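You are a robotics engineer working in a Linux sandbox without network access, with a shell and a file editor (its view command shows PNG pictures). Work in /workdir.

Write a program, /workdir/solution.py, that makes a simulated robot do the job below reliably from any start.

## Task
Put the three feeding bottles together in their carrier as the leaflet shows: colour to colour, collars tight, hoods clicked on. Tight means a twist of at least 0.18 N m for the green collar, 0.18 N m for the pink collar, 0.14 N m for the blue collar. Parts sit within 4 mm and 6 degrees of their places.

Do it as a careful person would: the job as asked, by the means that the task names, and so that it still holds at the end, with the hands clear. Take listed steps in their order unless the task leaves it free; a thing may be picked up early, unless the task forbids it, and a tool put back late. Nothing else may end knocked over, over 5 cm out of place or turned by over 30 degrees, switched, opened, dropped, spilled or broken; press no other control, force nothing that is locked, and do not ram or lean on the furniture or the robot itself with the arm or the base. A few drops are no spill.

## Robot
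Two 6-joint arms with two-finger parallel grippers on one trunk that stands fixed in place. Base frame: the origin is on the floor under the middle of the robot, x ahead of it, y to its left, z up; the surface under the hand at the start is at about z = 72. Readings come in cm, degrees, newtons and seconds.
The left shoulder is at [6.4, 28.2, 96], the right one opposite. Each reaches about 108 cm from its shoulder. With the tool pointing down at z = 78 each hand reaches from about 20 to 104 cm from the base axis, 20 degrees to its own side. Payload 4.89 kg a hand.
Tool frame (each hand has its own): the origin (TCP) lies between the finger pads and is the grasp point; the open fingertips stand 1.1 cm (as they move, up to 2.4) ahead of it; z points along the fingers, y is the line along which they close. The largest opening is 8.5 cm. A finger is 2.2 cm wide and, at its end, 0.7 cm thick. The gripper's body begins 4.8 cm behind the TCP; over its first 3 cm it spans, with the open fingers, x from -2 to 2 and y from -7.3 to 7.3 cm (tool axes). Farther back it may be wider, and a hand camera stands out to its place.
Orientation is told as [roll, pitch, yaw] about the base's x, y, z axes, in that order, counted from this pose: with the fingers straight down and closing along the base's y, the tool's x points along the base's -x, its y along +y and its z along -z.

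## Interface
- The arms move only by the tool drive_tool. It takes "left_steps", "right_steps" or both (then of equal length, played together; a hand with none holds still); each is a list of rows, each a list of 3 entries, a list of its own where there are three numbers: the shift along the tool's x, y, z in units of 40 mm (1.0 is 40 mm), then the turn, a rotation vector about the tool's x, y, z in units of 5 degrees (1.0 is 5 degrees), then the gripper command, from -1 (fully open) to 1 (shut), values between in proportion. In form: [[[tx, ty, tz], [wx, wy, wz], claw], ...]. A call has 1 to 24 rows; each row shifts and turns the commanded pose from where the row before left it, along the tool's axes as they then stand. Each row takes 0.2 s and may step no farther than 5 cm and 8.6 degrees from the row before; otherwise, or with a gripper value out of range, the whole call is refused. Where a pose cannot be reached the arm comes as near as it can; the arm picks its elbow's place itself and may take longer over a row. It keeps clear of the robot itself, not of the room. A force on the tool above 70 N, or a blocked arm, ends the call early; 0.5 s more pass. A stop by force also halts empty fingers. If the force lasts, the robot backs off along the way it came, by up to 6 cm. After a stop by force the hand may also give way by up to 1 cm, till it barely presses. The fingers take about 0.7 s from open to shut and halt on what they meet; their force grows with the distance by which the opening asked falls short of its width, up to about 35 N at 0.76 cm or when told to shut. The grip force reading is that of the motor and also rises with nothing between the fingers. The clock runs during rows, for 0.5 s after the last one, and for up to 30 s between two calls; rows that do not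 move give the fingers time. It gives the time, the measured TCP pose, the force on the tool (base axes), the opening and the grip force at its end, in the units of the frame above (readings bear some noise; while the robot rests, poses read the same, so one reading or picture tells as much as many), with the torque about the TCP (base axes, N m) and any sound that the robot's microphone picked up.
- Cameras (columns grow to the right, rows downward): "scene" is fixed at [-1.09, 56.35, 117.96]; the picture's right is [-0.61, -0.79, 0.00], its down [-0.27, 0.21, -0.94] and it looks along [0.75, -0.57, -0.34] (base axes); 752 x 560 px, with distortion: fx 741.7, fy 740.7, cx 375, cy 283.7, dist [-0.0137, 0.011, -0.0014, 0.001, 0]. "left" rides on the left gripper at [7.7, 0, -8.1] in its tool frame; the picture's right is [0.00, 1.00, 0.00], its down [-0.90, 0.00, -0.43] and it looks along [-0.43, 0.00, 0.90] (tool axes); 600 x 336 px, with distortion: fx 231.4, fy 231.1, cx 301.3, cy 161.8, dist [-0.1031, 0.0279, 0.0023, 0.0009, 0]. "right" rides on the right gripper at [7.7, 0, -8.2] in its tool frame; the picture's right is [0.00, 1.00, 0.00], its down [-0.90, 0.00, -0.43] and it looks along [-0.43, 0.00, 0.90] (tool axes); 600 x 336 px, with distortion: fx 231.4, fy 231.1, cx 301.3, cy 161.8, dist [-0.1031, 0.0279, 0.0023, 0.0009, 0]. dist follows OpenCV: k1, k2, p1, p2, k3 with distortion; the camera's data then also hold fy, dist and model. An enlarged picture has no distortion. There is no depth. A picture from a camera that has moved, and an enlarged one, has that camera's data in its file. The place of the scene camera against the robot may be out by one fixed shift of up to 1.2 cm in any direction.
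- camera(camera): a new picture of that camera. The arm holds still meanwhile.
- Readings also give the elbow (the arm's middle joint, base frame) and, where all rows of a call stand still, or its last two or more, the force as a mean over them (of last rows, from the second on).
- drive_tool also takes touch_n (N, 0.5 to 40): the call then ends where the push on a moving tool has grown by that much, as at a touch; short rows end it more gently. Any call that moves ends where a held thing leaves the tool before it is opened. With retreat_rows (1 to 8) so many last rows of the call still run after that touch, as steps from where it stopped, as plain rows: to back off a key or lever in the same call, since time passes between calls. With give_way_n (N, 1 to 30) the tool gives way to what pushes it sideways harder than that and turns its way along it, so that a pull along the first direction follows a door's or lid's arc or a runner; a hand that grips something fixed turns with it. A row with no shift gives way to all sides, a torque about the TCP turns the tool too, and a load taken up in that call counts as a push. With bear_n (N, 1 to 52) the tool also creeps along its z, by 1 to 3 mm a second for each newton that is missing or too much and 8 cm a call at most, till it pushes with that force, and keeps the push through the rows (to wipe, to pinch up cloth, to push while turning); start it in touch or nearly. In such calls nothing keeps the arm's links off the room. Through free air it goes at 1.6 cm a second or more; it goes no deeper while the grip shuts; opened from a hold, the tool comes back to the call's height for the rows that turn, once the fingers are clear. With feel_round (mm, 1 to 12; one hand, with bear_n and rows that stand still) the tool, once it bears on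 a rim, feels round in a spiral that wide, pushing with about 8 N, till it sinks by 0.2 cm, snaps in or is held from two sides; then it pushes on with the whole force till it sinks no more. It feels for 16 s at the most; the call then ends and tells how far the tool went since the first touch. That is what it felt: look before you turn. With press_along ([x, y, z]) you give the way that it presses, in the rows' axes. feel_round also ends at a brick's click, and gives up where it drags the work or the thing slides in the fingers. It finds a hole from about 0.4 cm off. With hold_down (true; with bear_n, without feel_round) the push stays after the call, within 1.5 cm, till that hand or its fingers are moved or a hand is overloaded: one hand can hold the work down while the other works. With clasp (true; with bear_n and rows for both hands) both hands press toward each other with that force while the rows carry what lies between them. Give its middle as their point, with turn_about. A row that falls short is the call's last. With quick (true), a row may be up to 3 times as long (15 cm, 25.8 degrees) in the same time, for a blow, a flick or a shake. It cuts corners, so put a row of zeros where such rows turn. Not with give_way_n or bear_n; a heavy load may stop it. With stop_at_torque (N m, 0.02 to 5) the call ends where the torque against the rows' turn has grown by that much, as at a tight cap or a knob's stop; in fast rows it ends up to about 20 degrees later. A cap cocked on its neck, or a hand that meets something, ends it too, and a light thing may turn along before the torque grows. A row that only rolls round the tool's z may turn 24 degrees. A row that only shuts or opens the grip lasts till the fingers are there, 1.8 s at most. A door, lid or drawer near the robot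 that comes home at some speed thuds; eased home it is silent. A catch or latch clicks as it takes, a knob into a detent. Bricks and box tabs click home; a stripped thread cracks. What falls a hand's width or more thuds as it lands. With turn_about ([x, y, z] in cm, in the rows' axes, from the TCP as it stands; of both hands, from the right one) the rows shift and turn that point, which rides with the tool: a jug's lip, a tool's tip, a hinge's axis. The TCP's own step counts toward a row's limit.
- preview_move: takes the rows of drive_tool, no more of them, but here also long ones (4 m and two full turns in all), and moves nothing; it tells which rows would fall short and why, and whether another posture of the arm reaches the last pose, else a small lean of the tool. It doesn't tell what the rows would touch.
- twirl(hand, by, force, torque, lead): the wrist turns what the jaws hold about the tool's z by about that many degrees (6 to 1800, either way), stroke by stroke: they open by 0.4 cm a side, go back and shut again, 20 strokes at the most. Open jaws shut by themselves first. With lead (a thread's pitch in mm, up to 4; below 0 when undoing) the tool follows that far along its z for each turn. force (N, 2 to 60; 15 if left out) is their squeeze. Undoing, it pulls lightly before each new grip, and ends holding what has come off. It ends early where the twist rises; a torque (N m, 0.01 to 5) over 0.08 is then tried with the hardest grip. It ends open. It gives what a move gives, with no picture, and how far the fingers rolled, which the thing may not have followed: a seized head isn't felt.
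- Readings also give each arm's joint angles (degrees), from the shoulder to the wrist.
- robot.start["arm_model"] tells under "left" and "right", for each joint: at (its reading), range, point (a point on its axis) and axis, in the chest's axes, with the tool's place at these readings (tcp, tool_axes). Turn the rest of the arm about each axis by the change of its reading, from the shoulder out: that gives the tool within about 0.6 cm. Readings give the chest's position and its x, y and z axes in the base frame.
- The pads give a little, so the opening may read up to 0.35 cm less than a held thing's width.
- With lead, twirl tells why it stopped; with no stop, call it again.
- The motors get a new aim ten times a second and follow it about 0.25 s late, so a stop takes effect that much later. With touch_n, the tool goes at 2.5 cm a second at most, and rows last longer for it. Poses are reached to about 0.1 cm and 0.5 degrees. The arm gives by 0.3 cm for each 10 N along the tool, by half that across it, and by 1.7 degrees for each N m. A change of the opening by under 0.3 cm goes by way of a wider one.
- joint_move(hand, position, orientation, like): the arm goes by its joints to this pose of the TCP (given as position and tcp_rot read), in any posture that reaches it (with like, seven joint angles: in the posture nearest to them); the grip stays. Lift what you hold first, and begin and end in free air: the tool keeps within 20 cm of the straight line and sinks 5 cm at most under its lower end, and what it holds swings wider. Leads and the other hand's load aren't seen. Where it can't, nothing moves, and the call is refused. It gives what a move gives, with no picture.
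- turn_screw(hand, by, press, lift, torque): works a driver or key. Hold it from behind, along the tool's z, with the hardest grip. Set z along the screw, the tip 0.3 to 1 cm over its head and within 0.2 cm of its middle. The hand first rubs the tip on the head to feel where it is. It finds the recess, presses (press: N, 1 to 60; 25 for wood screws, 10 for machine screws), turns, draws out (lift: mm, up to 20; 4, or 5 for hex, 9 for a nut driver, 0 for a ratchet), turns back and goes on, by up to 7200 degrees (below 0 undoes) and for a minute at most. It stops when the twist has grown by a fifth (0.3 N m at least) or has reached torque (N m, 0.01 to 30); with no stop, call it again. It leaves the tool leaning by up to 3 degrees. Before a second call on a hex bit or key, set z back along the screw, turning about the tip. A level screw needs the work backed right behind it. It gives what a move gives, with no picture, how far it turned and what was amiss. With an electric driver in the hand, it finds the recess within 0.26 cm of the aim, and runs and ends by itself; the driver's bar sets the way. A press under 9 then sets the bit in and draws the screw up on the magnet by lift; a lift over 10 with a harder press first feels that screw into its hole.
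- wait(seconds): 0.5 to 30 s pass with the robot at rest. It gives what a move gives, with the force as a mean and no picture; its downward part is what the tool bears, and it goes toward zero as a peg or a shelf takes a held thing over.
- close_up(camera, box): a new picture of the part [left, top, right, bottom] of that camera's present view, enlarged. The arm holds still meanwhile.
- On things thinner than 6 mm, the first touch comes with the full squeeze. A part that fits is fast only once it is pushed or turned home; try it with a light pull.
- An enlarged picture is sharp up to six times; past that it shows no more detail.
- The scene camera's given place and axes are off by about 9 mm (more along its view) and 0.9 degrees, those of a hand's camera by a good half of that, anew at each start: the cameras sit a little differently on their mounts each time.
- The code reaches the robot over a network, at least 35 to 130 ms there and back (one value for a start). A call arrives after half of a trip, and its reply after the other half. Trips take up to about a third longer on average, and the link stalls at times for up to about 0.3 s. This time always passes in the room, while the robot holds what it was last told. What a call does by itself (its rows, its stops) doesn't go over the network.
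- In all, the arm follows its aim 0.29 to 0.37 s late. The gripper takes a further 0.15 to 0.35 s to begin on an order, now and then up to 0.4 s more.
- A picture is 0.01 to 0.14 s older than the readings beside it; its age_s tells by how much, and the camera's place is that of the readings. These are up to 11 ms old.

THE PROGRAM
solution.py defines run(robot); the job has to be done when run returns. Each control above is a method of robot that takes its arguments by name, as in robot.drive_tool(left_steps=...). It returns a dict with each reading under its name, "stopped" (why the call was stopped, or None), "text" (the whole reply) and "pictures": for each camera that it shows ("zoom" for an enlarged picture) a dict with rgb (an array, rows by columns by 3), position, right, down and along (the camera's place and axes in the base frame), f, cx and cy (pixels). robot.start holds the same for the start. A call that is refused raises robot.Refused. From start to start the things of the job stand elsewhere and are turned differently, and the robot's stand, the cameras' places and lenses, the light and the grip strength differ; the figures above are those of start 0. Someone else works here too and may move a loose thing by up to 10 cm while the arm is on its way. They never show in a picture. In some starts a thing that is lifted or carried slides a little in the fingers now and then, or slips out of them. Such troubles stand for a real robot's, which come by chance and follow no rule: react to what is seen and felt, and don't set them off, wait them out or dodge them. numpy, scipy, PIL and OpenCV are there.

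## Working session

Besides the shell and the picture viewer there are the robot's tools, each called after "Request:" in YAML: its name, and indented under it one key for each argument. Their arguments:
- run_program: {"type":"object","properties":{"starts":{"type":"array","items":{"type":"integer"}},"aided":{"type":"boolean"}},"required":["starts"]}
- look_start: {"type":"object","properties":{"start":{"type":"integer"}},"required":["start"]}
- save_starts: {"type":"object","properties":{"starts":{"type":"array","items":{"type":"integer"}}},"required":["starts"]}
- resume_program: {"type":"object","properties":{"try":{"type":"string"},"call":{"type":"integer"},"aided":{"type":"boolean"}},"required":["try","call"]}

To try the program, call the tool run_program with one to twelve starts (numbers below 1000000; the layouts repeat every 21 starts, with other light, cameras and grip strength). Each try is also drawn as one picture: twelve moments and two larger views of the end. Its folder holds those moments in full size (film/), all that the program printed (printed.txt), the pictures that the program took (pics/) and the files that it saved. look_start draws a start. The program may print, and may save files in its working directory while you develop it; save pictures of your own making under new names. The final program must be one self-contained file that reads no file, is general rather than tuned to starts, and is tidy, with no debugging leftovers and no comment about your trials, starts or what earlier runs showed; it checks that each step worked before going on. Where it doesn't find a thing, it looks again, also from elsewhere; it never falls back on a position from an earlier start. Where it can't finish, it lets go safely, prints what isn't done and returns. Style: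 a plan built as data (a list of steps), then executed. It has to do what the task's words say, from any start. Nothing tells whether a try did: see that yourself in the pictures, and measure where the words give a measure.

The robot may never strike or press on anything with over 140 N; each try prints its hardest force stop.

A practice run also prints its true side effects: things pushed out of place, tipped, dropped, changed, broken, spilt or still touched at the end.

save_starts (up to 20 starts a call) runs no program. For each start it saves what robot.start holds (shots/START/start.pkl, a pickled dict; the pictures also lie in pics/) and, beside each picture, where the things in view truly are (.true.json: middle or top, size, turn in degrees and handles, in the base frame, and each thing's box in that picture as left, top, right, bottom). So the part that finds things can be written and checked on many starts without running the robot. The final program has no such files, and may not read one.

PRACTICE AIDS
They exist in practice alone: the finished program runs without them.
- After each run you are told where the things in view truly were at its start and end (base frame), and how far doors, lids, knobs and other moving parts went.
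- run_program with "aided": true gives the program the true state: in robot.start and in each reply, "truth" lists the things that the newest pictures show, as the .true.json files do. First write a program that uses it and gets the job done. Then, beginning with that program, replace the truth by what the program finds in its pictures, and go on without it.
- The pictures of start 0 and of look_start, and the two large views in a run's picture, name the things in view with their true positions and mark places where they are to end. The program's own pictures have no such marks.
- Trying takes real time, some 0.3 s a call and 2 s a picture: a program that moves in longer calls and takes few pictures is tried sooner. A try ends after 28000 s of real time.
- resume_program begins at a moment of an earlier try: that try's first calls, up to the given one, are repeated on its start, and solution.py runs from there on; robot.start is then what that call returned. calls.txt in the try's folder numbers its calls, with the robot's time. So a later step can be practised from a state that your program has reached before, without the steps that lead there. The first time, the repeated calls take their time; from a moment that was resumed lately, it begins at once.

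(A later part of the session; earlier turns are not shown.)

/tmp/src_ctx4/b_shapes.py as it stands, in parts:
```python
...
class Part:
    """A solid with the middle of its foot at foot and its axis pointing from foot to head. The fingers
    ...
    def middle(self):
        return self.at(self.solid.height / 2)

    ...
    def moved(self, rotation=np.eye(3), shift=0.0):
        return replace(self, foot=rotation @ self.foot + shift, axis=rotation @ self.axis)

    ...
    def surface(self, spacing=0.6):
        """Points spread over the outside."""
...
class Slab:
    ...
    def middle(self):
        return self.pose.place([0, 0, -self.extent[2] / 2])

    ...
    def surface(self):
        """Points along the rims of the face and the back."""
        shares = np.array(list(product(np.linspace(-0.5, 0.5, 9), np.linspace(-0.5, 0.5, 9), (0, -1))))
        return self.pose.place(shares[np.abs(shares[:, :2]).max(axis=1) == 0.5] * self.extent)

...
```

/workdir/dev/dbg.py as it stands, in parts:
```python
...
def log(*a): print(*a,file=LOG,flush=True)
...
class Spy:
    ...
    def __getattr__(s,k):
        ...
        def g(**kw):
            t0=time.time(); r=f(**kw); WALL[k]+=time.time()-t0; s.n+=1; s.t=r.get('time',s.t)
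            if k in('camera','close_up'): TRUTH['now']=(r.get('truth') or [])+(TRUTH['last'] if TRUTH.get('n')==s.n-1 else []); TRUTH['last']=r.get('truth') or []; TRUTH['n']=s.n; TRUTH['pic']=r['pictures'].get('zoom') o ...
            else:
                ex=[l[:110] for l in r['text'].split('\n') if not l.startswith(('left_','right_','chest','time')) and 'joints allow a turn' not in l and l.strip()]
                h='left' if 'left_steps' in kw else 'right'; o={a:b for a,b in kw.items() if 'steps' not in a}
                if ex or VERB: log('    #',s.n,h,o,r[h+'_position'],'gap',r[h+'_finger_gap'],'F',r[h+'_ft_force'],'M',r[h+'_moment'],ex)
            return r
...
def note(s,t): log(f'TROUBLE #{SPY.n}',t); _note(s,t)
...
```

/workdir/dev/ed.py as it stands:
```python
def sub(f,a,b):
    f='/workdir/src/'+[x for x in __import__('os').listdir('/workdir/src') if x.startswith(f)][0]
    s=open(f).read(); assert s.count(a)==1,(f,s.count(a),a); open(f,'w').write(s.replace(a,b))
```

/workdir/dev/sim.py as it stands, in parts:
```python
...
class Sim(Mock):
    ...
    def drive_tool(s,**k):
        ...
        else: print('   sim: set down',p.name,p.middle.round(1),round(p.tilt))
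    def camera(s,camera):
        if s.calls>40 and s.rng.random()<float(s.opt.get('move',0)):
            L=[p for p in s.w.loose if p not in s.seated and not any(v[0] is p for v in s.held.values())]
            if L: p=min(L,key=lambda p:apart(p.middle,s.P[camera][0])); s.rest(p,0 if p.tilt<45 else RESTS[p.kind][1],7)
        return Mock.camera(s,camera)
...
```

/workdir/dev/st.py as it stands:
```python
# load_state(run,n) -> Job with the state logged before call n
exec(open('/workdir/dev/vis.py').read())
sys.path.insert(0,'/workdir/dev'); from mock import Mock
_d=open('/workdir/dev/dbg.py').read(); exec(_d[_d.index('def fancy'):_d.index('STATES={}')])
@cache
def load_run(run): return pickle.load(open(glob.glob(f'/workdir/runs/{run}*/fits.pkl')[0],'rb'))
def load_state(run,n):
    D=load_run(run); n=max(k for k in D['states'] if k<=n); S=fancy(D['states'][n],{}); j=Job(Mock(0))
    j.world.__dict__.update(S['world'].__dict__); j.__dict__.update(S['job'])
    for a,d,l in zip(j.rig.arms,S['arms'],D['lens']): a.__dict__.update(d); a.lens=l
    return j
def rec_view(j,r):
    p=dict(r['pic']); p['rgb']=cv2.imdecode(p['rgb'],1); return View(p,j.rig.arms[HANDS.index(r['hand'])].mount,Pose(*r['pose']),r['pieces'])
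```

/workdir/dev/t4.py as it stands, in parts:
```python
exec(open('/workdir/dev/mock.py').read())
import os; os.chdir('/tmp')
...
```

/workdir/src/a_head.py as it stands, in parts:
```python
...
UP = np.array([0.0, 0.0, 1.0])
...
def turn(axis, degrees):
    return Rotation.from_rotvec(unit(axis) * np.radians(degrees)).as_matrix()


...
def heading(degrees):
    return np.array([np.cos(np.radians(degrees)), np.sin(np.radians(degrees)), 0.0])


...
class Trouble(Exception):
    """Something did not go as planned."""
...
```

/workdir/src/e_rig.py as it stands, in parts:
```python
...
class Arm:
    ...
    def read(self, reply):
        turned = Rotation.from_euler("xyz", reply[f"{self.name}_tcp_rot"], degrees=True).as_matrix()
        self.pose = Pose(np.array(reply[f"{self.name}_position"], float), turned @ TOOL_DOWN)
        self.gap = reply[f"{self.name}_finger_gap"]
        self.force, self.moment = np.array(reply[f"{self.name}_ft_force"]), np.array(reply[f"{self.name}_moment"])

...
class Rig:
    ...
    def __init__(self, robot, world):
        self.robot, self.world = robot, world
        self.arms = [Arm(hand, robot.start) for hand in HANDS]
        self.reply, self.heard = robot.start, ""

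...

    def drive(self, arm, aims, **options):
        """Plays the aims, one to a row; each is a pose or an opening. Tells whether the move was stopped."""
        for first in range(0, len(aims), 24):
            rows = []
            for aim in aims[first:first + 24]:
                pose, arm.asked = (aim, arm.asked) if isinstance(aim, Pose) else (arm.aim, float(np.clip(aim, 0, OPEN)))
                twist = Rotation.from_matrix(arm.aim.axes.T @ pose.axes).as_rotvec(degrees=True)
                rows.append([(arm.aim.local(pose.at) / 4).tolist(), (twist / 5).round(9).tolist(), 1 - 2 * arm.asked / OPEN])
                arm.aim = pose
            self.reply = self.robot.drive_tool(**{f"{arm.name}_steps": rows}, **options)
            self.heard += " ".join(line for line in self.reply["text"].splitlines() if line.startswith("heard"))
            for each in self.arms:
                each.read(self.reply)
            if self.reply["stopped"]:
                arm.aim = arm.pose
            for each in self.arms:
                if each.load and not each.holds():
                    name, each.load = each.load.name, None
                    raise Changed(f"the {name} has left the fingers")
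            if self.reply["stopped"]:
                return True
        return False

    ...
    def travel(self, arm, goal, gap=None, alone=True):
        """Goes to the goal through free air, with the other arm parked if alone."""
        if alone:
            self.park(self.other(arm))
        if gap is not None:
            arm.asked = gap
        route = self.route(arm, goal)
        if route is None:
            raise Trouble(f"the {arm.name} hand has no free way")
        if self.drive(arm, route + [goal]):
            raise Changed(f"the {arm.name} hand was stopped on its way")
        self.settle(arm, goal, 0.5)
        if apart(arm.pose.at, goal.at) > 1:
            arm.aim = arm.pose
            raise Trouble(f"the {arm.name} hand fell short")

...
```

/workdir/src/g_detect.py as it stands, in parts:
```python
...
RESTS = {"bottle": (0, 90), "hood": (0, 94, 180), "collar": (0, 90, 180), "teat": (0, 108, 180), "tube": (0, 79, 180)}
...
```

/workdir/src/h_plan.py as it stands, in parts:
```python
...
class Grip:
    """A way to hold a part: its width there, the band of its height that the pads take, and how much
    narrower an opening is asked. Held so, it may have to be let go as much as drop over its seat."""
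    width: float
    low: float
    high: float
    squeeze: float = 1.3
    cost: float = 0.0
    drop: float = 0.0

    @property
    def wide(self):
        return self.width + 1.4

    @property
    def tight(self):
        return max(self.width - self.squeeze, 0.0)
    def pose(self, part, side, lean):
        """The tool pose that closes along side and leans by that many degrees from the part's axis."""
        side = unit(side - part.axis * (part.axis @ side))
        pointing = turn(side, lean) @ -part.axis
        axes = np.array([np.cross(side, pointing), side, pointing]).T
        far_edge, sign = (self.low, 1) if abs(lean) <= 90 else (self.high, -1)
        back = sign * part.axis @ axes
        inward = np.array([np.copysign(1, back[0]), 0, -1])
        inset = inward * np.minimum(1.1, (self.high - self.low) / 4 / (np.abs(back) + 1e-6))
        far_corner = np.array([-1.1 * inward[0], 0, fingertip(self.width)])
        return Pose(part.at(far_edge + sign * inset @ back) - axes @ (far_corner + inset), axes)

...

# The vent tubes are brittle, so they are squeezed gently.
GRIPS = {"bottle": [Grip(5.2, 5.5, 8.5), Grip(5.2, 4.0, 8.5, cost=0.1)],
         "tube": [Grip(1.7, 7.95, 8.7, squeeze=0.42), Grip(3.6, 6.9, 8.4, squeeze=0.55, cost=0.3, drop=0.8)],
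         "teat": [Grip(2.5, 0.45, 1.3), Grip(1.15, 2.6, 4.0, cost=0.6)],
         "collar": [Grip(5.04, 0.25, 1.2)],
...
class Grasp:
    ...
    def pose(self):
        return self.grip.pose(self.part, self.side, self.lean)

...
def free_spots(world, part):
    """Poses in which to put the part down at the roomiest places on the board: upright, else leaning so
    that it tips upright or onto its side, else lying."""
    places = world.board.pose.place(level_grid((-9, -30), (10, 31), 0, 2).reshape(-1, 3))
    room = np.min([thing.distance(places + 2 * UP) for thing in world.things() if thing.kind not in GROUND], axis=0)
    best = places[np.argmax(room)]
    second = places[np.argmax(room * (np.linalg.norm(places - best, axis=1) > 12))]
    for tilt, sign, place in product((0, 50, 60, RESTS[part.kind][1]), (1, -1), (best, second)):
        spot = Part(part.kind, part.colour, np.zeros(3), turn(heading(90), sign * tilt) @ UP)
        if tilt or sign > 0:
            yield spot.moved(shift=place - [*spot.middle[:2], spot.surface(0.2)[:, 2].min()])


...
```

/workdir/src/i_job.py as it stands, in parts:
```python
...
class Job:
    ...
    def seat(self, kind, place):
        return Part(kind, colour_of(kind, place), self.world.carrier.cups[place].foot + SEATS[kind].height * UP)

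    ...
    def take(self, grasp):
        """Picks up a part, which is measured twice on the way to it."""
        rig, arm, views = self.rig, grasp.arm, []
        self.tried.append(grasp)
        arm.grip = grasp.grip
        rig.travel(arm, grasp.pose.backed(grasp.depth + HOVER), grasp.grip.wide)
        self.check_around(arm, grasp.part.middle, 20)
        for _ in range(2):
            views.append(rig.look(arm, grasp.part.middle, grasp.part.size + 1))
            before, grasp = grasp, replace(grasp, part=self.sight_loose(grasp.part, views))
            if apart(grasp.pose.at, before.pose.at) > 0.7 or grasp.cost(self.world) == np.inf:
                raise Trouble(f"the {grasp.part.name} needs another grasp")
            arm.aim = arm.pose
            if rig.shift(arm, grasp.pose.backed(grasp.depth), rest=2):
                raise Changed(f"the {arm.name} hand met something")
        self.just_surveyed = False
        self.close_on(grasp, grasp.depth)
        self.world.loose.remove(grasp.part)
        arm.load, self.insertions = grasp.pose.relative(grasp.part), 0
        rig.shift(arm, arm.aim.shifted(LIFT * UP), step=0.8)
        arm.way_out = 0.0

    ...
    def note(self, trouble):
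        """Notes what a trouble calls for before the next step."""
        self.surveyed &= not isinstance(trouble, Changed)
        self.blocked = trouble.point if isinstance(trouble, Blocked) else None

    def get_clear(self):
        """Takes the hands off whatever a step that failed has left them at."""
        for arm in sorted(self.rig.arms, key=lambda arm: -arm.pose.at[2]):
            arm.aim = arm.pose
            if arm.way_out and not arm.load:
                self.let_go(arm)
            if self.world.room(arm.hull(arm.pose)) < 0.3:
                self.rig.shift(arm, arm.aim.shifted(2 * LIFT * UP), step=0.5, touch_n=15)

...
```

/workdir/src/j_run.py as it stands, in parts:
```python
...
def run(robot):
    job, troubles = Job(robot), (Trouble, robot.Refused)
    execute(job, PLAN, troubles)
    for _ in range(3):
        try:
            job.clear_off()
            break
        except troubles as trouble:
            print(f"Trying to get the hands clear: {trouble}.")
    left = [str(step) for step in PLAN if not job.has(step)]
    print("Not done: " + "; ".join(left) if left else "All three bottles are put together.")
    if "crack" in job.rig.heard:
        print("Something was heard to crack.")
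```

```bash
cd /workdir && export OMP_NUM_THREADS=1; cat > /tmp/p6.py <<'EOF'
exec(open('/workdir/dev/ed.py').read())
sub('h','''narrower an opening is asked. Held so, it may have to be let go as much as drop over its seat."""''','''narrower an opening is asked. The part's axis lies no farther than bite within the pads' edges.
    Held so, it may have to be let go as much as drop over its seat."""''')
sub('h','''    squeeze: float = 1.3
''','''    squeeze: float = 1.3
    bite: float = 1.1
''')
sub('h','np.minimum(1.1, (self.high','np.minimum(self.bite, (self.high')
sub('h','''# The vent tubes are brittle, so they are squeezed gently.
GRIPS = {"bottle": [Grip(5.2, 5.5, 8.5), Grip(5.2, 4.0, 8.5, cost=0.1)],
         "tube": [Grip(1.7, 7.95, 8.7, squeeze=0.42), Grip(3.6, 6.9, 8.4, squeeze=0.55, cost=0.3, drop=0.8)],
''','''# The vent tubes are brittle, so they are squeezed gently. The grips near a foot serve only to move a part elsewhere.
GRIPS = {"bottle": [Grip(5.2, 5.5, 8.5), Grip(5.2, 4.0, 8.5, cost=0.1), Grip(5.2, 2.2, 5.2, cost=0.4), Grip(5.2, 0.5, 3.5, cost=0.8)],
         "tube": [Grip(1.7, 7.95, 8.7, squeeze=0.42), Grip(3.6, 6.9, 8.4, squeeze=0.55, cost=0.3, drop=0.8),
                  Grip(0.68, 4.2, 6.4, squeeze=0.42, bite=0.6, cost=0.6), Grip(0.68, 2.8, 5.0, squeeze=0.42, bite=0.5, cost=0.9)],
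''')
sub('h','''    """Poses in which to put the part down at the roomiest places on the board: upright, else leaning so
    that it tips upright or onto its side, else lying."""''','''    """Poses in which to put the part down at the roomiest places on the board: upright, else lying.
    A collar does not lie, but is stood on its edge so that it tips upright."""''')
sub('h','''    for tilt, sign, place in product((0, 50, 60, RESTS[part.kind][1]), (1, -1), (best, second)):
        spot = Part(part.kind, part.colour, np.zeros(3), turn(heading(90), sign * tilt) @ UP)
        if tilt or sign > 0:
            yield spot.moved(shift=place - [*spot.middle[:2], spot.surface(0.2)[:, 2].min()])
''','''    lying = 55 if part.kind == "collar" else RESTS[part.kind][1]
    for tilt, place in product((0, lying, -lying), (best, second)):
        spot = Part(part.kind, part.colour, np.zeros(3), turn(heading(90), tilt) @ UP)
        yield spot.moved(shift=place - [*spot.middle[:2], spot.surface(0.2)[:, 2].min()])
''')
sub('e','''    def drive(self, arm, aims, **options):
        """Plays the aims, one to a row; each is a pose or an opening. Tells whether the move was stopped."""''','''    def drive(self, arm, aims, preview=False, **options):
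        """Plays the aims, one to a row; each is a pose or an opening. Tells whether the move was stopped."""''')
sub('e','''            self.reply = self.robot.drive_tool(**{f"{arm.name}_steps": rows}, **options)
            self.heard += " ".join(line for line in self.reply["text"].splitlines() if line.startswith("heard"))
            for each in self.arms:
                each.read(self.reply)
            if self.reply["stopped"]:
                arm.aim = arm.pose
''','''            steps = {f"{arm.name}_steps": rows}
            if preview and "fall short" in self.robot.preview_move(**steps)["text"]:
                raise Trouble(f"the {arm.name} hand's way is out of reach")
            reply = self.robot.drive_tool(**steps, **options)
            self.heard += " ".join(line for line in reply["text"].splitlines() if line.startswith("heard"))
            for each in self.arms:
                each.read(reply)
            if reply["stopped"]:
                arm.aim = arm.pose
''')
sub('e','''            if self.reply["stopped"]:
                return True''','''            if reply["stopped"]:
                return True''')
sub('e','self.reply, self.heard = robot.start, ""','self.heard = ""')
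sub('e','route + [goal]):','route + [goal], preview=True):')
sub('e','''            arm.aim = arm.pose
            raise Trouble(f"the {arm.name} hand fell short")''','''            raise Trouble(f"the {arm.name} hand fell short")''')
sub('i','''        """Notes what a trouble calls for before the next step."""
''','''        """Notes what a trouble calls for before the next step."""
        for arm in self.rig.arms:
            arm.aim = arm.pose
''')
sub('i','''            arm.aim = arm.pose
            if arm.way_out and not arm.load:''','''            if arm.way_out and not arm.load:''')
sub('j','''            print(f"Trying to get the hands clear: {trouble}.")
''','''            print(f"Trying to get the hands clear: {trouble}.")
            job.note(trouble)
''')
s=open('/workdir/dev/mock.py').read()
s=s.replace("    def camera(","    def preview_move(s,**k): return dict(text='every row is in reach')\n    def camera(")
open('/workdir/dev/mock.py','w').write(s)
s=open('/workdir/dev/dbg.py').read()
s=s.replace("""            else:
                ex=""","""            elif k=='preview_move':
                if 'short' in r['text']: log('    PREVIEW',r['text'][:300])
            else:
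                ex=""").replace("o={a:b for a,b in kw.items() if 'steps' not in a}","o={a:b for a,b in kw.items() if 'steps' not in a and a!='press_along'}")
open('/workdir/dev/dbg.py','w').write(s)
EOF
python /tmp/p6.py; grep -n "\.reply" src/*; cat > dev/mkworld2.py <<'EOF'
exec(open('/workdir/dev/st.py').read())
for run in sys.argv[1:]:
    D=load_run(run); w=load_state(run,min(D['states'])).world; n=int(run.split('start')[1])%21; L=w.fixed[-1].pose
    pickle.dump(dict(c=w.carrier.pose.at,leaf=(L.at,L.axes),parts=[(p.kind,p.colour,p.foot,p.axis) for p in w.loose]),open(f'/workdir/dev/worlds/{n}.pkl','wb')); print(n,len(w.loose),w.board.pose.at-w.carrier.pose.at,w.fixed[1].foot-w.board.pose.at)
EOF
python dev/mkworld2.py 018_start4 020_start8 020_start10 020_start11 020_start12 020_start14 020_start15
(timeout 560 python dev/sim.py 10 12 15 4 8 11 14 > /tmp/sim_a.txt 2>&1 &); (timeout 560 python dev/sim.py 9 0 1 2 3 5 6 7 13 16 > /tmp/sim_b.txt 2>&1 &); sleep 3; while pgrep -f dev/sim.py >/dev/null; do sleep 5; done; grep -hv "Gimbal\|robot.drive_tool\|All three" /tmp/sim_[ab].txt
```

```text
4 15 [-5.991  0.036 -0.6  ] [-8.975 17.013  0.   ]
8 15 [-6.046  0.025 -0.6  ] [-9.011 16.994  0.   ]
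10 15 [-6.019  0.    -0.6  ] [-9.017 16.991  0.   ]
11 15 [-5.996  0.015 -0.6  ] [-9.006 16.997  0.   ]
12 15 [-6.009 -0.015 -0.6  ] [-9.004 16.998  0.   ]
14 15 [-6.008 -0.02  -0.6  ] [-9.022 16.988  0.   ]
15 15 [-6.017  0.033 -0.6  ] [-9.002 16.999  0.   ]
Trying to put the bottle at the pink mark: there is no way to bring the pink bottle to its place.
   sim: set down pink bottle [44.5 -5.  75.6] 90
== 10 seated 15 calls 431 t 980 hits {} cpu 60
Trying to put the bottle at the blue mark: there is no way to bring the blue bottle to its place.
   sim: set down blue bottle [68.5 23.  75.6] 90
== 12 seated 15 calls 419 t 932 hits {} cpu 54
Trying to put the tube at the blue mark: there is no way to bring the white tube to its place.
   sim: set down white tube [60.5 17.  77.3] 0
== 15 seated 15 calls 419 t 938 hits {} cpu 43
== 4 seated 15 calls 400 t 891 hits {} cpu 27
== 8 seated 15 calls 403 t 901 hits {} cpu 26
== 11 seated 15 calls 400 t 893 hits {} cpu 30
== 14 seated 15 calls 397 t 887 hits {} cpu 37
Trying to put the bottle at the pink mark: there is no way to bring the pink bottle to its place.
   sim: set down pink bottle [ 44.5 -29.   78.6] 0
== 9 seated 15 calls 420 t 940 hits {} cpu 45
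== 0 seated 15 calls 400 t 894 hits {} cpu 29
== 1 seated 15 calls 398 t 883 hits {} cpu 29
== 2 seated 15 calls 407 t 926 hits {} cpu 40
== 3 seated 15 calls 405 t 914 hits {} cpu 33
== 5 seated 15 calls 411 t 931 hits {} cpu 35
Trying to put the bottle at the pink mark: there is no way to bring the pink bottle to its place.
   sim: set down pink bottle [60.5 20.  78.6] 0
== 6 seated 15 calls 427 t 959 hits {} cpu 50
== 7 seated 15 calls 399 t 891 hits {} cpu 33
== 13 seated 15 calls 412 t 946 hits {} cpu 36
== 16 seated 15 calls 399 t 897 hits {} cpu 31
```

```bash
cd /workdir && cat dev/mk.sh && wc -l src/* && ls runs 2>/dev/null | tail -20; ls
```

```text
#!/bin/bash
# mk.sh [extra files]: solution.py = src/*.py + extras
cd /workdir; cat src/*.py "$@" > solution.py; python -c "import ast;ast.parse(open('solution.py').read())" && wc -l solution.py
  104 src/a_head.py
  244 src/b_shapes.py
  211 src/c_view.py
  132 src/d_body.py
  204 src/e_rig.py
  105 src/f_find.py
  131 src/g_detect.py
  258 src/h_plan.py
  427 src/i_job.py
   49 src/j_run.py
 1865 total
018_start1
018_start2
018_start3
018_start4
018_start5
018_start6
018_start7
018_start8
019_start0
020_start10
020_start11
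020_start12
020_start14
020_start15
020_start3
020_start8
020_start9
021_start12
022_start0
022_start1
dev
pics
runs
shots
solution.py
src
start0
```

```bash
cd /workdir && dev/mk.sh dev/dbg.py && cat src/a_head.py src/e_rig.py
```

```text
1975 solution.py
"""Puts three feeding bottles together in their carrier: bottles, vent tubes, teats, collars, hoods.

Lengths are in cm, in the robot's base frame. Every part is a solid of revolution; it is found by
fitting its outline to the pictures of the hand cameras, which are first calibrated on the carrier.
"""
from collections import Counter
from dataclasses import dataclass, field, replace
from functools import cache
from itertools import permutations, product

import cv2
import numpy as np
from scipy import ndimage
from scipy.spatial.distance import cdist
from scipy.spatial.transform import Rotation

UP = np.array([0.0, 0.0, 1.0])
HANDS = ("left", "right")
COLOURS = ("green", "pink", "blue")


def unit(v):
    v = np.asarray(v, float)
    return v / np.maximum(np.linalg.norm(v, axis=-1, keepdims=True), 1e-9)


def turn(axis, degrees):
    return Rotation.from_rotvec(unit(axis) * np.radians(degrees)).as_matrix()


def angle_between(a, b):
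    return np.degrees(np.arccos(np.clip(unit(a) @ unit(b), -1, 1)))


def turn_onto(a, b):
    """The shortest turn that takes direction a to direction b."""
    axis = np.cross(a, b)
    return turn(axis if np.linalg.norm(axis) > 1e-9 else across(a)[0], angle_between(a, b))


def across(axis):
    """Two unit vectors square to the axis and to each other."""
    first = unit(np.cross(axis, np.eye(3)[np.argmin(np.abs(axis))]))
    return first, np.cross(axis, first)


def heading(degrees):
    return np.array([np.cos(np.radians(degrees)), np.sin(np.radians(degrees)), 0.0])


def bearing(v):
    return np.degrees(np.arctan2(v[1], v[0]))


def apart(a, b):
    return np.linalg.norm(a - b)


class Trouble(Exception):
    """Something did not go as planned."""


class Changed(Trouble):
    """The things are not where they were last seen."""


class Blocked(Trouble):
    """There is no room to work at the point."""

    def __init__(self, message, point):
        super().__init__(message)
        self.point = point


@dataclass(eq=False)
class Pose:
    """A frame: its origin and, as columns, its axes."""
    at: np.ndarray
    axes: np.ndarray

    def place(self, local):
        return self.at + np.asarray(local) @ self.axes.T

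    def local(self, points):
        return (points - self.at) @ self.axes

    def shifted(self, shift):
        return Pose(self.at + shift, self.axes)

    def backed(self, distance):
        return self.shifted(-distance * self.axes[:, 2])

    def turned(self, rotation, about):
        return Pose(about + rotation @ (self.at - about), rotation @ self.axes)

    def carried(self, part):
        """Where a part is that is given in this frame."""
        return part.moved(self.axes, self.at)

    def relative(self, part):
        """The part as given in this frame."""
        return part.moved(self.axes.T, -self.at @ self.axes)


# ---------------------------------------------------------------- moving

TOOL_DOWN = np.diag([-1.0, 1.0, -1.0])
PARKED = {hand: Pose(np.array([42.0, 55.0 * SIDE[hand], 106.0]), TOOL_DOWN) for hand in HANDS}
ROOMY = 2.5
GROUND = ("table", "board")


class World:
    """What is known of the things on the table."""

    def __init__(self):
        self.table = 72.0
        self.carrier = self.board = None
        self.fixed, self.loose, self.mounted = [], [], {}

    def things(self):
        always = [block("trunk", (-23, -25, 0), (13, 25, 115)), block("table", (0, -120, 60), (150, 120, self.table))]
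        return always + self.fixed + (self.carrier.things() if self.carrier else []) + self.loose + list(self.mounted.values())

    def stack(self, colour):
        """The cup of that colour and what is in it."""
        return [self.carrier.cups[colour]] + [part for (_, place), part in self.mounted.items() if place == colour]

    def distances(self, spheres):
        """The distance of the spheres from each thing that is near them."""
        points, radii, things = spheres[:, :3], spheres[:, 3], self.things()
        near = cdist([thing.middle for thing in things], points) - radii < [[thing.size + ROOMY] for thing in things]
        return {thing: (thing.distance(points[close]) - radii[close]).min() for thing, close in zip(things, near) if close.any()}

    def room(self, spheres):
        return min(ROOMY + 0.5, *self.distances(spheres).values())

    def ground(self, points):
        """The height of the board or the table under the points."""
        over = np.all(np.abs(self.board.pose.local(points)[..., :2]) < self.board.extent[:2] / 2, axis=-1)
        return np.where(over, self.board.pose.at[2], self.table)

    def lowest(self, part):
        """The point of the part that is nearest to the ground under it."""
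        points = part.surface(0.4)
        return points[np.argmin(points[:, 2] - self.ground(points))]

    def perched(self, part):
        """Whether the part is on something other than the table and the board."""
        point = self.lowest(part)
        return point[2] > self.ground(point) + 0.35

    def loose_top(self):
        """The height under which a loose thing may stand anywhere."""
        return max([part.surface()[:, 2].max() for part in self.loose], default=self.table)


class Arm:
    """One arm: its readings, the pose and opening last asked of it, and what it holds (in the tool frame)."""

    def __init__(self, name, start):
        self.name, self.mount, self.lens, self.load = name, Mount(), start["pictures"][name], None
        self.read(start)
        self.aim, self.asked, self.grip, self.way_out = self.pose, OPEN, None, 0.0

    def read(self, reply):
        turned = Rotation.from_euler("xyz", reply[f"{self.name}_tcp_rot"], degrees=True).as_matrix()
        self.pose = Pose(np.array(reply[f"{self.name}_position"], float), turned @ TOOL_DOWN)
        self.gap = reply[f"{self.name}_finger_gap"]
        self.force, self.moment = np.array(reply[f"{self.name}_ft_force"]), np.array(reply[f"{self.name}_moment"])

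    def holds(self):
        """Whether something keeps the fingers from the opening asked."""
        return self.gap > self.asked + 0.17

    def hull(self, pose):
        return hull(self.name, pose, max(self.gap, self.asked), self.load)

    def body(self):
        return body(self.name, self.pose, max(self.gap, self.asked), self.load)


class Rig:
    """The robot's arms and cameras."""

    def __init__(self, robot, world):
        self.robot, self.world = robot, world
        self.arms = [Arm(hand, robot.start) for hand in HANDS]
        self.heard = ""

    def other(self, arm):
        return self.arms[1 - self.arms.index(arm)]

    def drive(self, arm, aims, preview=False, **options):
        """Plays the aims, one to a row; each is a pose or an opening. Tells whether the move was stopped."""
        for first in range(0, len(aims), 24):
            rows = []
            for aim in aims[first:first + 24]:
                pose, arm.asked = (aim, arm.asked) if isinstance(aim, Pose) else (arm.aim, float(np.clip(aim, 0, OPEN)))
                twist = Rotation.from_matrix(arm.aim.axes.T @ pose.axes).as_rotvec(degrees=True)
                rows.append([(arm.aim.local(pose.at) / 4).tolist(), (twist / 5).round(9).tolist(), 1 - 2 * arm.asked / OPEN])
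                arm.aim = pose
            steps = {f"{arm.name}_steps": rows}
            if preview and "fall short" in self.robot.preview_move(**steps)["text"]:
                raise Trouble(f"the {arm.name} hand's way is out of reach")
            reply = self.robot.drive_tool(**steps, **options)
            self.heard += " ".join(line for line in reply["text"].splitlines() if line.startswith("heard"))
            for each in self.arms:
                each.read(reply)
            if reply["stopped"]:
                arm.aim = arm.pose
            for each in self.arms:
                if each.load and not each.holds():
                    name, each.load = each.load.name, None
                    raise Changed(f"the {name} has left the fingers")
            if reply["stopped"]:
                return True
        return False

    def feel_in(self, arm, force):
        """Presses the load down, feeling round for the way in."""
        self.drive(arm, [arm.aim] * 3, bear_n=force, feel_round=3, press_along=(-UP @ arm.aim.axes).tolist())
        arm.aim = arm.pose

    def shift(self, arm, goal, step=2.0, rest=1, **options):
        """Goes straight to the goal and rests there for some rows. Tells whether the move was stopped."""
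        return self.drive(arm, glide(arm.name, arm.aim, goal, step) + [goal] * rest, **options)

    def settle(self, arm, goal, tolerance=0.06):
        """Takes out what is left between the tool, which is in free air, and the goal."""
        for _ in range(3):
            if apart(arm.pose.at, goal.at) < tolerance and np.abs(arm.pose.axes - goal.axes).max() < tolerance / 6:
                return
            arm.aim = arm.pose
            if self.shift(arm, goal):
                raise Trouble(f"the {arm.name} hand was stopped")

    def room(self, arm, poses):
        """The least distance of the arm, at these poses, from the things and from the other arm."""
        if min(posture(arm.name, pose).spare for pose in poses) < 0:
            return -np.inf
        hulls, other = [arm.hull(pose) for pose in poses], self.other(arm).body()
        return min(self.world.room(np.concatenate(hulls)), *(distance_between(each, other) for each in hulls))

    def route(self, arm, goal):
        """The lowest free way to the goal (up, across and down), or None."""
        ends = (arm.aim, goal)
        wanted = [min(self.room(arm, [end]) - 0.3, ROOMY - 1) for end in ends]
        floor = self.world.loose_top() + 1 if apart(goal.at[:2], arm.aim.at[:2]) > 5 else self.world.table
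        ways = []
        for height in np.arange(min(end.at[2] for end in ends), 122, 3.0):
            above = [end.shifted(UP * max(height - end.at[2], 0)) for end in ends]
            legs = [glide(arm.name, a, b) for a, b in zip((ends[0], *above), (*above, goal))]
            crossing = above[:1] + legs[1]
            lowest = min((spheres[:, 2] - spheres[:, 3]).min() for spheres in map(arm.hull, crossing))
            rooms = np.array([self.room(arm, poses) for poses in (legs[0], crossing, legs[2])])
            path = [pose for leg, rise in zip(legs, (above[0].at[2] - ends[0].at[2], 1, above[1].at[2] - goal.at[2]))
                    if rise > 0 for pose in leg + leg[-1:]]
            if lowest >= floor and np.all(rooms >= [wanted[0], ROOMY, wanted[1]]):
                return path
            if rooms.min() >= max(min(0.2, *wanted), -1.0):
                ways.append((rooms.min() + rooms[1] + min(lowest - floor, 0) / 4, path))
        return max(ways, key=lambda way: way[0], default=(0, None))[1]

    def travel(self, arm, goal, gap=None, alone=True):
        """Goes to the goal through free air, with the other arm parked if alone."""
        if alone:
            self.park(self.other(arm))
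        if gap is not None:
            arm.asked = gap
        route = self.route(arm, goal)
        if route is None:
            raise Trouble(f"the {arm.name} hand has no free way")
        if self.drive(arm, route + [goal], preview=True):
            raise Changed(f"the {arm.name} hand was stopped on its way")
        self.settle(arm, goal, 0.5)
        if apart(arm.pose.at, goal.at) > 1:
            raise Trouble(f"the {arm.name} hand fell short")

    def park(self, arm):
        """Takes the arm out of the way; the other one goes first if it hems this one in."""
        if apart(arm.aim.at, PARKED[arm.name].at) > 1:
            for each in [arm] if self.route(arm, PARKED[arm.name]) else [self.other(arm), arm]:
                self.travel(each, PARKED[each.name], alone=False)

    def view_from(self, arm, eye, target, yaw):
        """Takes the camera to eye or, failing that, to the nearest free place toward the robot or higher up."""
        for back, rise in sorted(product(range(0, 25, 4), range(0, 17, 4)), key=sum):
            goal = camera_pose(eye + [-back, 0, rise], target, yaw)
            if self.world.room(arm.hull(goal)) >= ROOMY and posture(arm.name, goal).spare > 10:
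                return self.travel(arm, goal)
        raise Trouble(f"the {arm.name} camera has no place to look from")

    def look(self, arm, target=None, radius=None, at_load=False):
        """A picture from the arm's camera; with a target, enlarged to show that radius about it."""
        if target is None:
            picture = self.robot.camera(camera=arm.name)["pictures"][arm.name]
        else:
            whole = View(arm.lens, arm.mount, arm.pose)
            half = whole.size / 2 * np.clip(2 * radius / whole.pixel_size(target) / whole.size[1], 1 / 6, 1)
            middle = np.clip(whole.project(target), half, whole.size - half)
            box = np.r_[middle - half, middle + half].astype(int).tolist()
            picture = self.robot.close_up(camera=arm.name, box=box)["pictures"]["zoom"]
        pieces = [placed(each.pose, piece) for each in self.arms if apart(each.pose.at, arm.pose.at) < 45
                  for piece in gripper(round(each.gap, 1))[:-4 if each is arm else None] + skin(None if at_load else each.load)]
        return View(picture, arm.mount, arm.pose, pieces)
```

```bash
cd /workdir && cat src/h_plan.py
```

```text
# ---------------------------------------------------------------- planning how to hold things

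AMPLE, HOVER, LIFT = 1.5, 6.0, 4.0


@dataclass(frozen=True)
class Grip:
    """A way to hold a part: its width there, the band of its height that the pads take, and how much
    narrower an opening is asked. The part's axis lies no farther than bite within the pads' edges.
    Held so, it may have to be let go as much as drop over its seat."""
    width: float
    low: float
    high: float
    squeeze: float = 1.3
    bite: float = 1.1
    cost: float = 0.0
    drop: float = 0.0

    @property
    def wide(self):
        return self.width + 1.4

    @property
    def tight(self):
        return max(self.width - self.squeeze, 0.0)

    def pose(self, part, side, lean):
        """The tool pose that closes along side and leans by that many degrees from the part's axis."""
        side = unit(side - part.axis * (part.axis @ side))
        pointing = turn(side, lean) @ -part.axis
        axes = np.array([np.cross(side, pointing), side, pointing]).T
        far_edge, sign = (self.low, 1) if abs(lean) <= 90 else (self.high, -1)
        back = sign * part.axis @ axes
        inward = np.array([np.copysign(1, back[0]), 0, -1])
        inset = inward * np.minimum(self.bite, (self.high - self.low) / 4 / (np.abs(back) + 1e-6))
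        far_corner = np.array([-1.1 * inward[0], 0, fingertip(self.width)])
        return Pose(part.at(far_edge + sign * inset @ back) - axes @ (far_corner + inset), axes)

    def agrees(self, gap):
        return -min(0.55, self.squeeze - 0.17) < gap - self.width < 0.3


# The vent tubes are brittle, so they are squeezed gently. The grips near a foot serve only to move a part elsewhere.
GRIPS = {"bottle": [Grip(5.2, 5.5, 8.5), Grip(5.2, 4.0, 8.5, cost=0.1), Grip(5.2, 2.2, 5.2, cost=0.4), Grip(5.2, 0.5, 3.5, cost=0.8)],
         "tube": [Grip(1.7, 7.95, 8.7, squeeze=0.42), Grip(3.6, 6.9, 8.4, squeeze=0.55, cost=0.3, drop=0.8),
                  Grip(0.68, 4.2, 6.4, squeeze=0.42, bite=0.6, cost=0.6), Grip(0.68, 2.8, 5.0, squeeze=0.42, bite=0.5, cost=0.9)],
         "teat": [Grip(2.5, 0.45, 1.3), Grip(1.15, 2.6, 4.0, cost=0.6)],
         "collar": [Grip(5.04, 0.25, 1.2)],
         "hood": [Grip(5.06, 0.5, 2.4)]}


@dataclass
class Grasp:
    """A grip on a part where it is now."""
    arm: Arm
    part: Part
    grip: Grip
    side: np.ndarray
    lean: float

    @property
    def pose(self):
        return self.grip.pose(self.part, self.side, self.lean)

    @property
    def depth(self):
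        """How far the tool has to back for the fingertips to clear the part."""
        return depth(self.pose.relative(self.part))

    def cost(self, world):
        pose, lifted = self.pose, self.pose.shifted(LIFT * UP)
        return crowding(world, self.arm, [(pose, self.grip.width), (lifted, self.grip.width, pose.relative(self.part))] + [
            (pose.backed(back), self.grip.wide) for back in np.linspace(0, self.depth + HOVER, 5)], self.part)

    def likeness(self, other):
        """From 0, for another arm or grip, up to 2, for the same pose as well."""
        same = self.arm is other.arm and self.grip is other.grip
        return same * (1 + max(np.sum(self.pose.axes * other.pose.axes) - 2, 0) * (apart(self.pose.at, other.pose.at) < 3))


def depth(load):
    return fingertip(2 * load.solid.radius) - load.surface()[:, 2].min() + 1.0


@cache
def parked_beside(hand):
    """The other arm where it is parked, as balls."""
    other = HANDS[1 - HANDS.index(hand)]
    return body(other, PARKED[other], OPEN)


def crowding(world, arm, stands, work):
    """A cost for how near the arm comes to things and to its joints' ends in these (pose, gap[, load])
    stands; infinite where it would touch. It may touch the part that it works on, and come close to
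    what is above or below that."""
    spare = min(posture(arm.name, stand[0]).spare for stand in stands)
    if spare < 4:
        return np.inf
    spheres = np.concatenate([hull(arm.name, *stand) for stand in stands])
    across_middle = spheres[spheres[:, 1] * SIDE[arm.name] < 0]
    if len(across_middle) and distance_between(across_middle, parked_beside(arm.name)) < ROOMY:
        return np.inf
    cost = max(1 - spare / 25, 0) ** 2
    for thing, distance in world.distances(spheres).items():
        if thing is not work:
            margin = 0.35 if thing.kind in GROUND or apart(thing.middle[:2], work.middle[:2]) < 1 else AMPLE
            cost += 2 * max(1 - distance / margin, 0) ** 3 if distance > 0.08 else np.inf
    return cost


def cheapest(options, further_cost):
    """The least total cost among the (cost, option) pairs, and its option or None."""
    least, best = np.inf, None
    for cost, option in sorted(options, key=lambda each: each[0]):
        if cost >= least:
            break
        cost += further_cost(option)
        if cost < least:
            least, best = cost, option
    return least, best


@cache
def nominal_load(kind, grip, lean):
    """The part in the tool frame, or None if the gripper would press on it with more than the pads."""
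    part = Part(kind, "grey", np.zeros(3))
    load = grip.pose(part, heading(0), lean).relative(part)
    pieces = gripper(round(grip.width, 1))
    pads, rest = ((load.distance(spheres[:, :3]) - spheres[:, 3]).min() for spheres in map(np.concatenate, (pieces[:4], pieces[4:])))
    return load if pads > -0.15 and rest > 0.15 else None


def seating(tool, load, seat):
    """The pose next to tool that puts the load on the seat."""
    axes = turn_onto(tool.axes @ load.axis, seat.axis) @ tool.axes
    return Pose(seat.foot - axes @ load.foot, axes)


def plan_seating(world, arm, grip, load, seat):
    """The cost and the tool pose of the best way to put the load on the seat."""
    def cost(pose):
        pose = pose.shifted(grip.drop * UP)
        return crowding(world, arm, [(pose.shifted(rise * UP), grip.width) for rise in (0, 4, 9, 14)]
                        + [(pose.backed(back), grip.wide) for back in (0, 3, 6, 10)], seat)

    first = seating(Pose(seat.foot, TOOL_DOWN), load, seat)
    poses = [first.turned(turn(UP, degrees), seat.middle) for degrees in range(0, 360, 15) if first.axes[2, 2] < 0.02]
    return cheapest([(abs(posture(arm.name, pose).roll) / 900, pose) for pose in poses], cost)


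def plan_grasp(rig, parts, seat, failed=()):
    """The best grasp on one of the parts with which it can be put on the seat, or None. It keeps away
    from the grasps that have failed."""
    @cache
    def seating_cost(arm, grip, lean):
        return plan_seating(rig.world, arm, grip, nominal_load(seat.kind, grip, lean), seat)[0]

    def cost(grasp):
        placing = seating_cost(grasp.arm, grasp.grip, grasp.lean)
        return placing + grasp.cost(rig.world) + 0.2 * sum(map(grasp.likeness, failed)) if placing < np.inf else placing

    options = []
    for part in parts:
        level = unit(np.cross(part.axis, UP) if part.tilt > 5 else heading(90))
        for side, lean in product([turn(part.axis, spin) @ level for spin in range(0, 360, 15)], range(-150, 151, 10)):
            steepness = angle_between(turn(side, lean) @ part.axis, UP)
            for grip, arm in product(GRIPS[seat.kind], rig.arms):
                if steepness < 65 and nominal_load(seat.kind, grip, lean):
                    far = apart(part.middle, PARKED[arm.name].at) / 100
                    options.append((grip.cost + abs(lean) / 40 + (steepness / 45) ** 2 + far, Grasp(arm, part, grip, side, lean)))
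    return cheapest(options, cost)[1]


def free_spots(world, part):
    """Poses in which to put the part down at the roomiest places on the board: upright, else lying.
    A collar does not lie, but is stood on its edge so that it tips upright."""
    places = world.board.pose.place(level_grid((-9, -30), (10, 31), 0, 2).reshape(-1, 3))
    room = np.min([thing.distance(places + 2 * UP) for thing in world.things() if thing.kind not in GROUND], axis=0)
    best = places[np.argmax(room)]
    second = places[np.argmax(room * (np.linalg.norm(places - best, axis=1) > 12))]
    lying = 55 if part.kind == "collar" else RESTS[part.kind][1]
    for tilt, place in product((0, lying, -lying), (best, second)):
        spot = Part(part.kind, part.colour, np.zeros(3), turn(heading(90), tilt) @ UP)
        yield spot.moved(shift=place - [*spot.middle[:2], spot.surface(0.2)[:, 2].min()])


def plan_lookout(rig, arm, above, base):
    """A pose beside above from which the arm's camera sees base past the load."""
    def hidden(pose):
        view = View(arm.lens, arm.mount, pose, [placed(pose, piece) for piece in gripper(round(arm.gap, 1))[:4] + skin(arm.load)])
        free = rig.room(arm, [pose, pose.shifted(10 * UP)]) > 1.0
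        return 1 - view.shows(base.outline(view.eye)[0]).mean() if free else np.inf

    shifts = [distance * heading(degrees) + rise * UP for distance, degrees, rise in product((3, 6, 9), range(0, 360, 45), (0, 4))]
    return cheapest([(np.linalg.norm(shift) / 40, above.shifted(shift)) for shift in shifts], hidden)[1] or above


def plan_watch(rig, arm, poses, target):
    """A pose from which the other arm's camera sees the target from the side, along the line on which
    this arm's fingers close, while this arm goes through the poses."""
    watcher, side = rig.other(arm), poses[0].axes[:, 1]
    worker = np.concatenate([body(arm.name, pose, arm.grip.wide) for pose in poses])
    points = target + np.arange(-3, 4)[:, None] * UP
    beside = [part for part in rig.world.things() if isinstance(part, Part) and apart(part.middle[:2], target[:2]) > 3]

    def cost(pose):
        if (posture(watcher.name, pose).spare < 8 or rig.world.room(watcher.hull(pose)) < ROOMY
                or distance_between(body(watcher.name, pose, OPEN), worker) < ROOMY or not rig.route(watcher, pose)):
            return np.inf
        return np.any([part.hides(points, pose.place(CAMERA.at)) for part in beside], axis=0).mean()

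    options = []
    for yaw, rise, distance in product(range(0, 360, 15), (15, 25, 40), (26, 33)):
        eye = target + distance * (np.sin(np.radians(rise)) * UP - np.cos(np.radians(rise)) * heading(yaw))
        askew = 1 - abs(heading(yaw) @ side)
        options.append((2 * askew + rise / 100 + distance / 60 + apart(eye, watcher.aim.at) / 150, camera_pose(eye, target, yaw)))
    return cheapest(options, cost)[1]


HOLD, TWIST = Grip(5.2, 4.6, 8.5), Grip(5.04, 0.0, 1.2)


def plan_tightening(rig, bottle, collar, failed=()):
    """A grasp that holds the bottle from the side, the grasp on the collar that begins the longest
    stroke beside it, and that stroke's angle; or None."""
    world, yaws = rig.world, np.arange(0, 360, 10)

    @cache
    def twisting(arm):
        """The arm's hull at each yaw at which it is free of the things."""
        poses = [TWIST.pose(collar, heading(yaw), 0) for yaw in yaws]
        stands = [[(pose, TWIST.width), (pose, TWIST.wide), (pose.backed(4), TWIST.wide)] for pose in poses]
        return [hull(arm.name, *stand[1]) if crowding(world, arm, stand, collar) < 2 else None for stand in stands]

    def stroke(hold):
        """The first yaw, and the angle, of the longest clockwise stroke."""
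        holder = body(hold.arm.name, hold.pose, HOLD.width)
        free = [each is not None and distance_between(each, holder) > 0.5 for each in twisting(rig.other(hold.arm))]
        lengths = [np.argmin([free[i - k] for k in range(8)] + [False]) - 1 for i in range(len(yaws))]
        rolls = [abs(posture(rig.other(hold.arm).name, TWIST.pose(collar, heading(yaw), 0)).roll) for yaw in yaws]
        first = np.argmax(np.array(lengths) - np.array(rolls) / 400)
        return yaws[first], 10 * lengths[first]

    def cost(hold):
        stands = [(hold.pose.backed(back), HOLD.wide - 0.3) for back in np.linspace(0, hold.depth + 2, 4)]
        crowded = crowding(world, hold.arm, stands, bottle)
        angle = stroke(hold)[1] if crowded < np.inf else 0
        return crowded + (70 - angle) / 20 + 0.2 * sum(map(hold.likeness, failed)) if angle >= 20 else np.inf

    options = [(abs(abs(lean) - 65) / 50, Grasp(arm, bottle, HOLD, heading(yaw), lean))
               for arm, yaw, lean in product(rig.arms, range(0, 360, 15), (-50, -58, -66, -74, -82, 66, 74, 82, 90))]
    hold = cheapest(options, cost)[1]
    if hold is None:
        return None
    yaw, angle = stroke(hold)
    return hold, Grasp(rig.other(hold.arm), collar, TWIST, heading(yaw), 0), angle
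```

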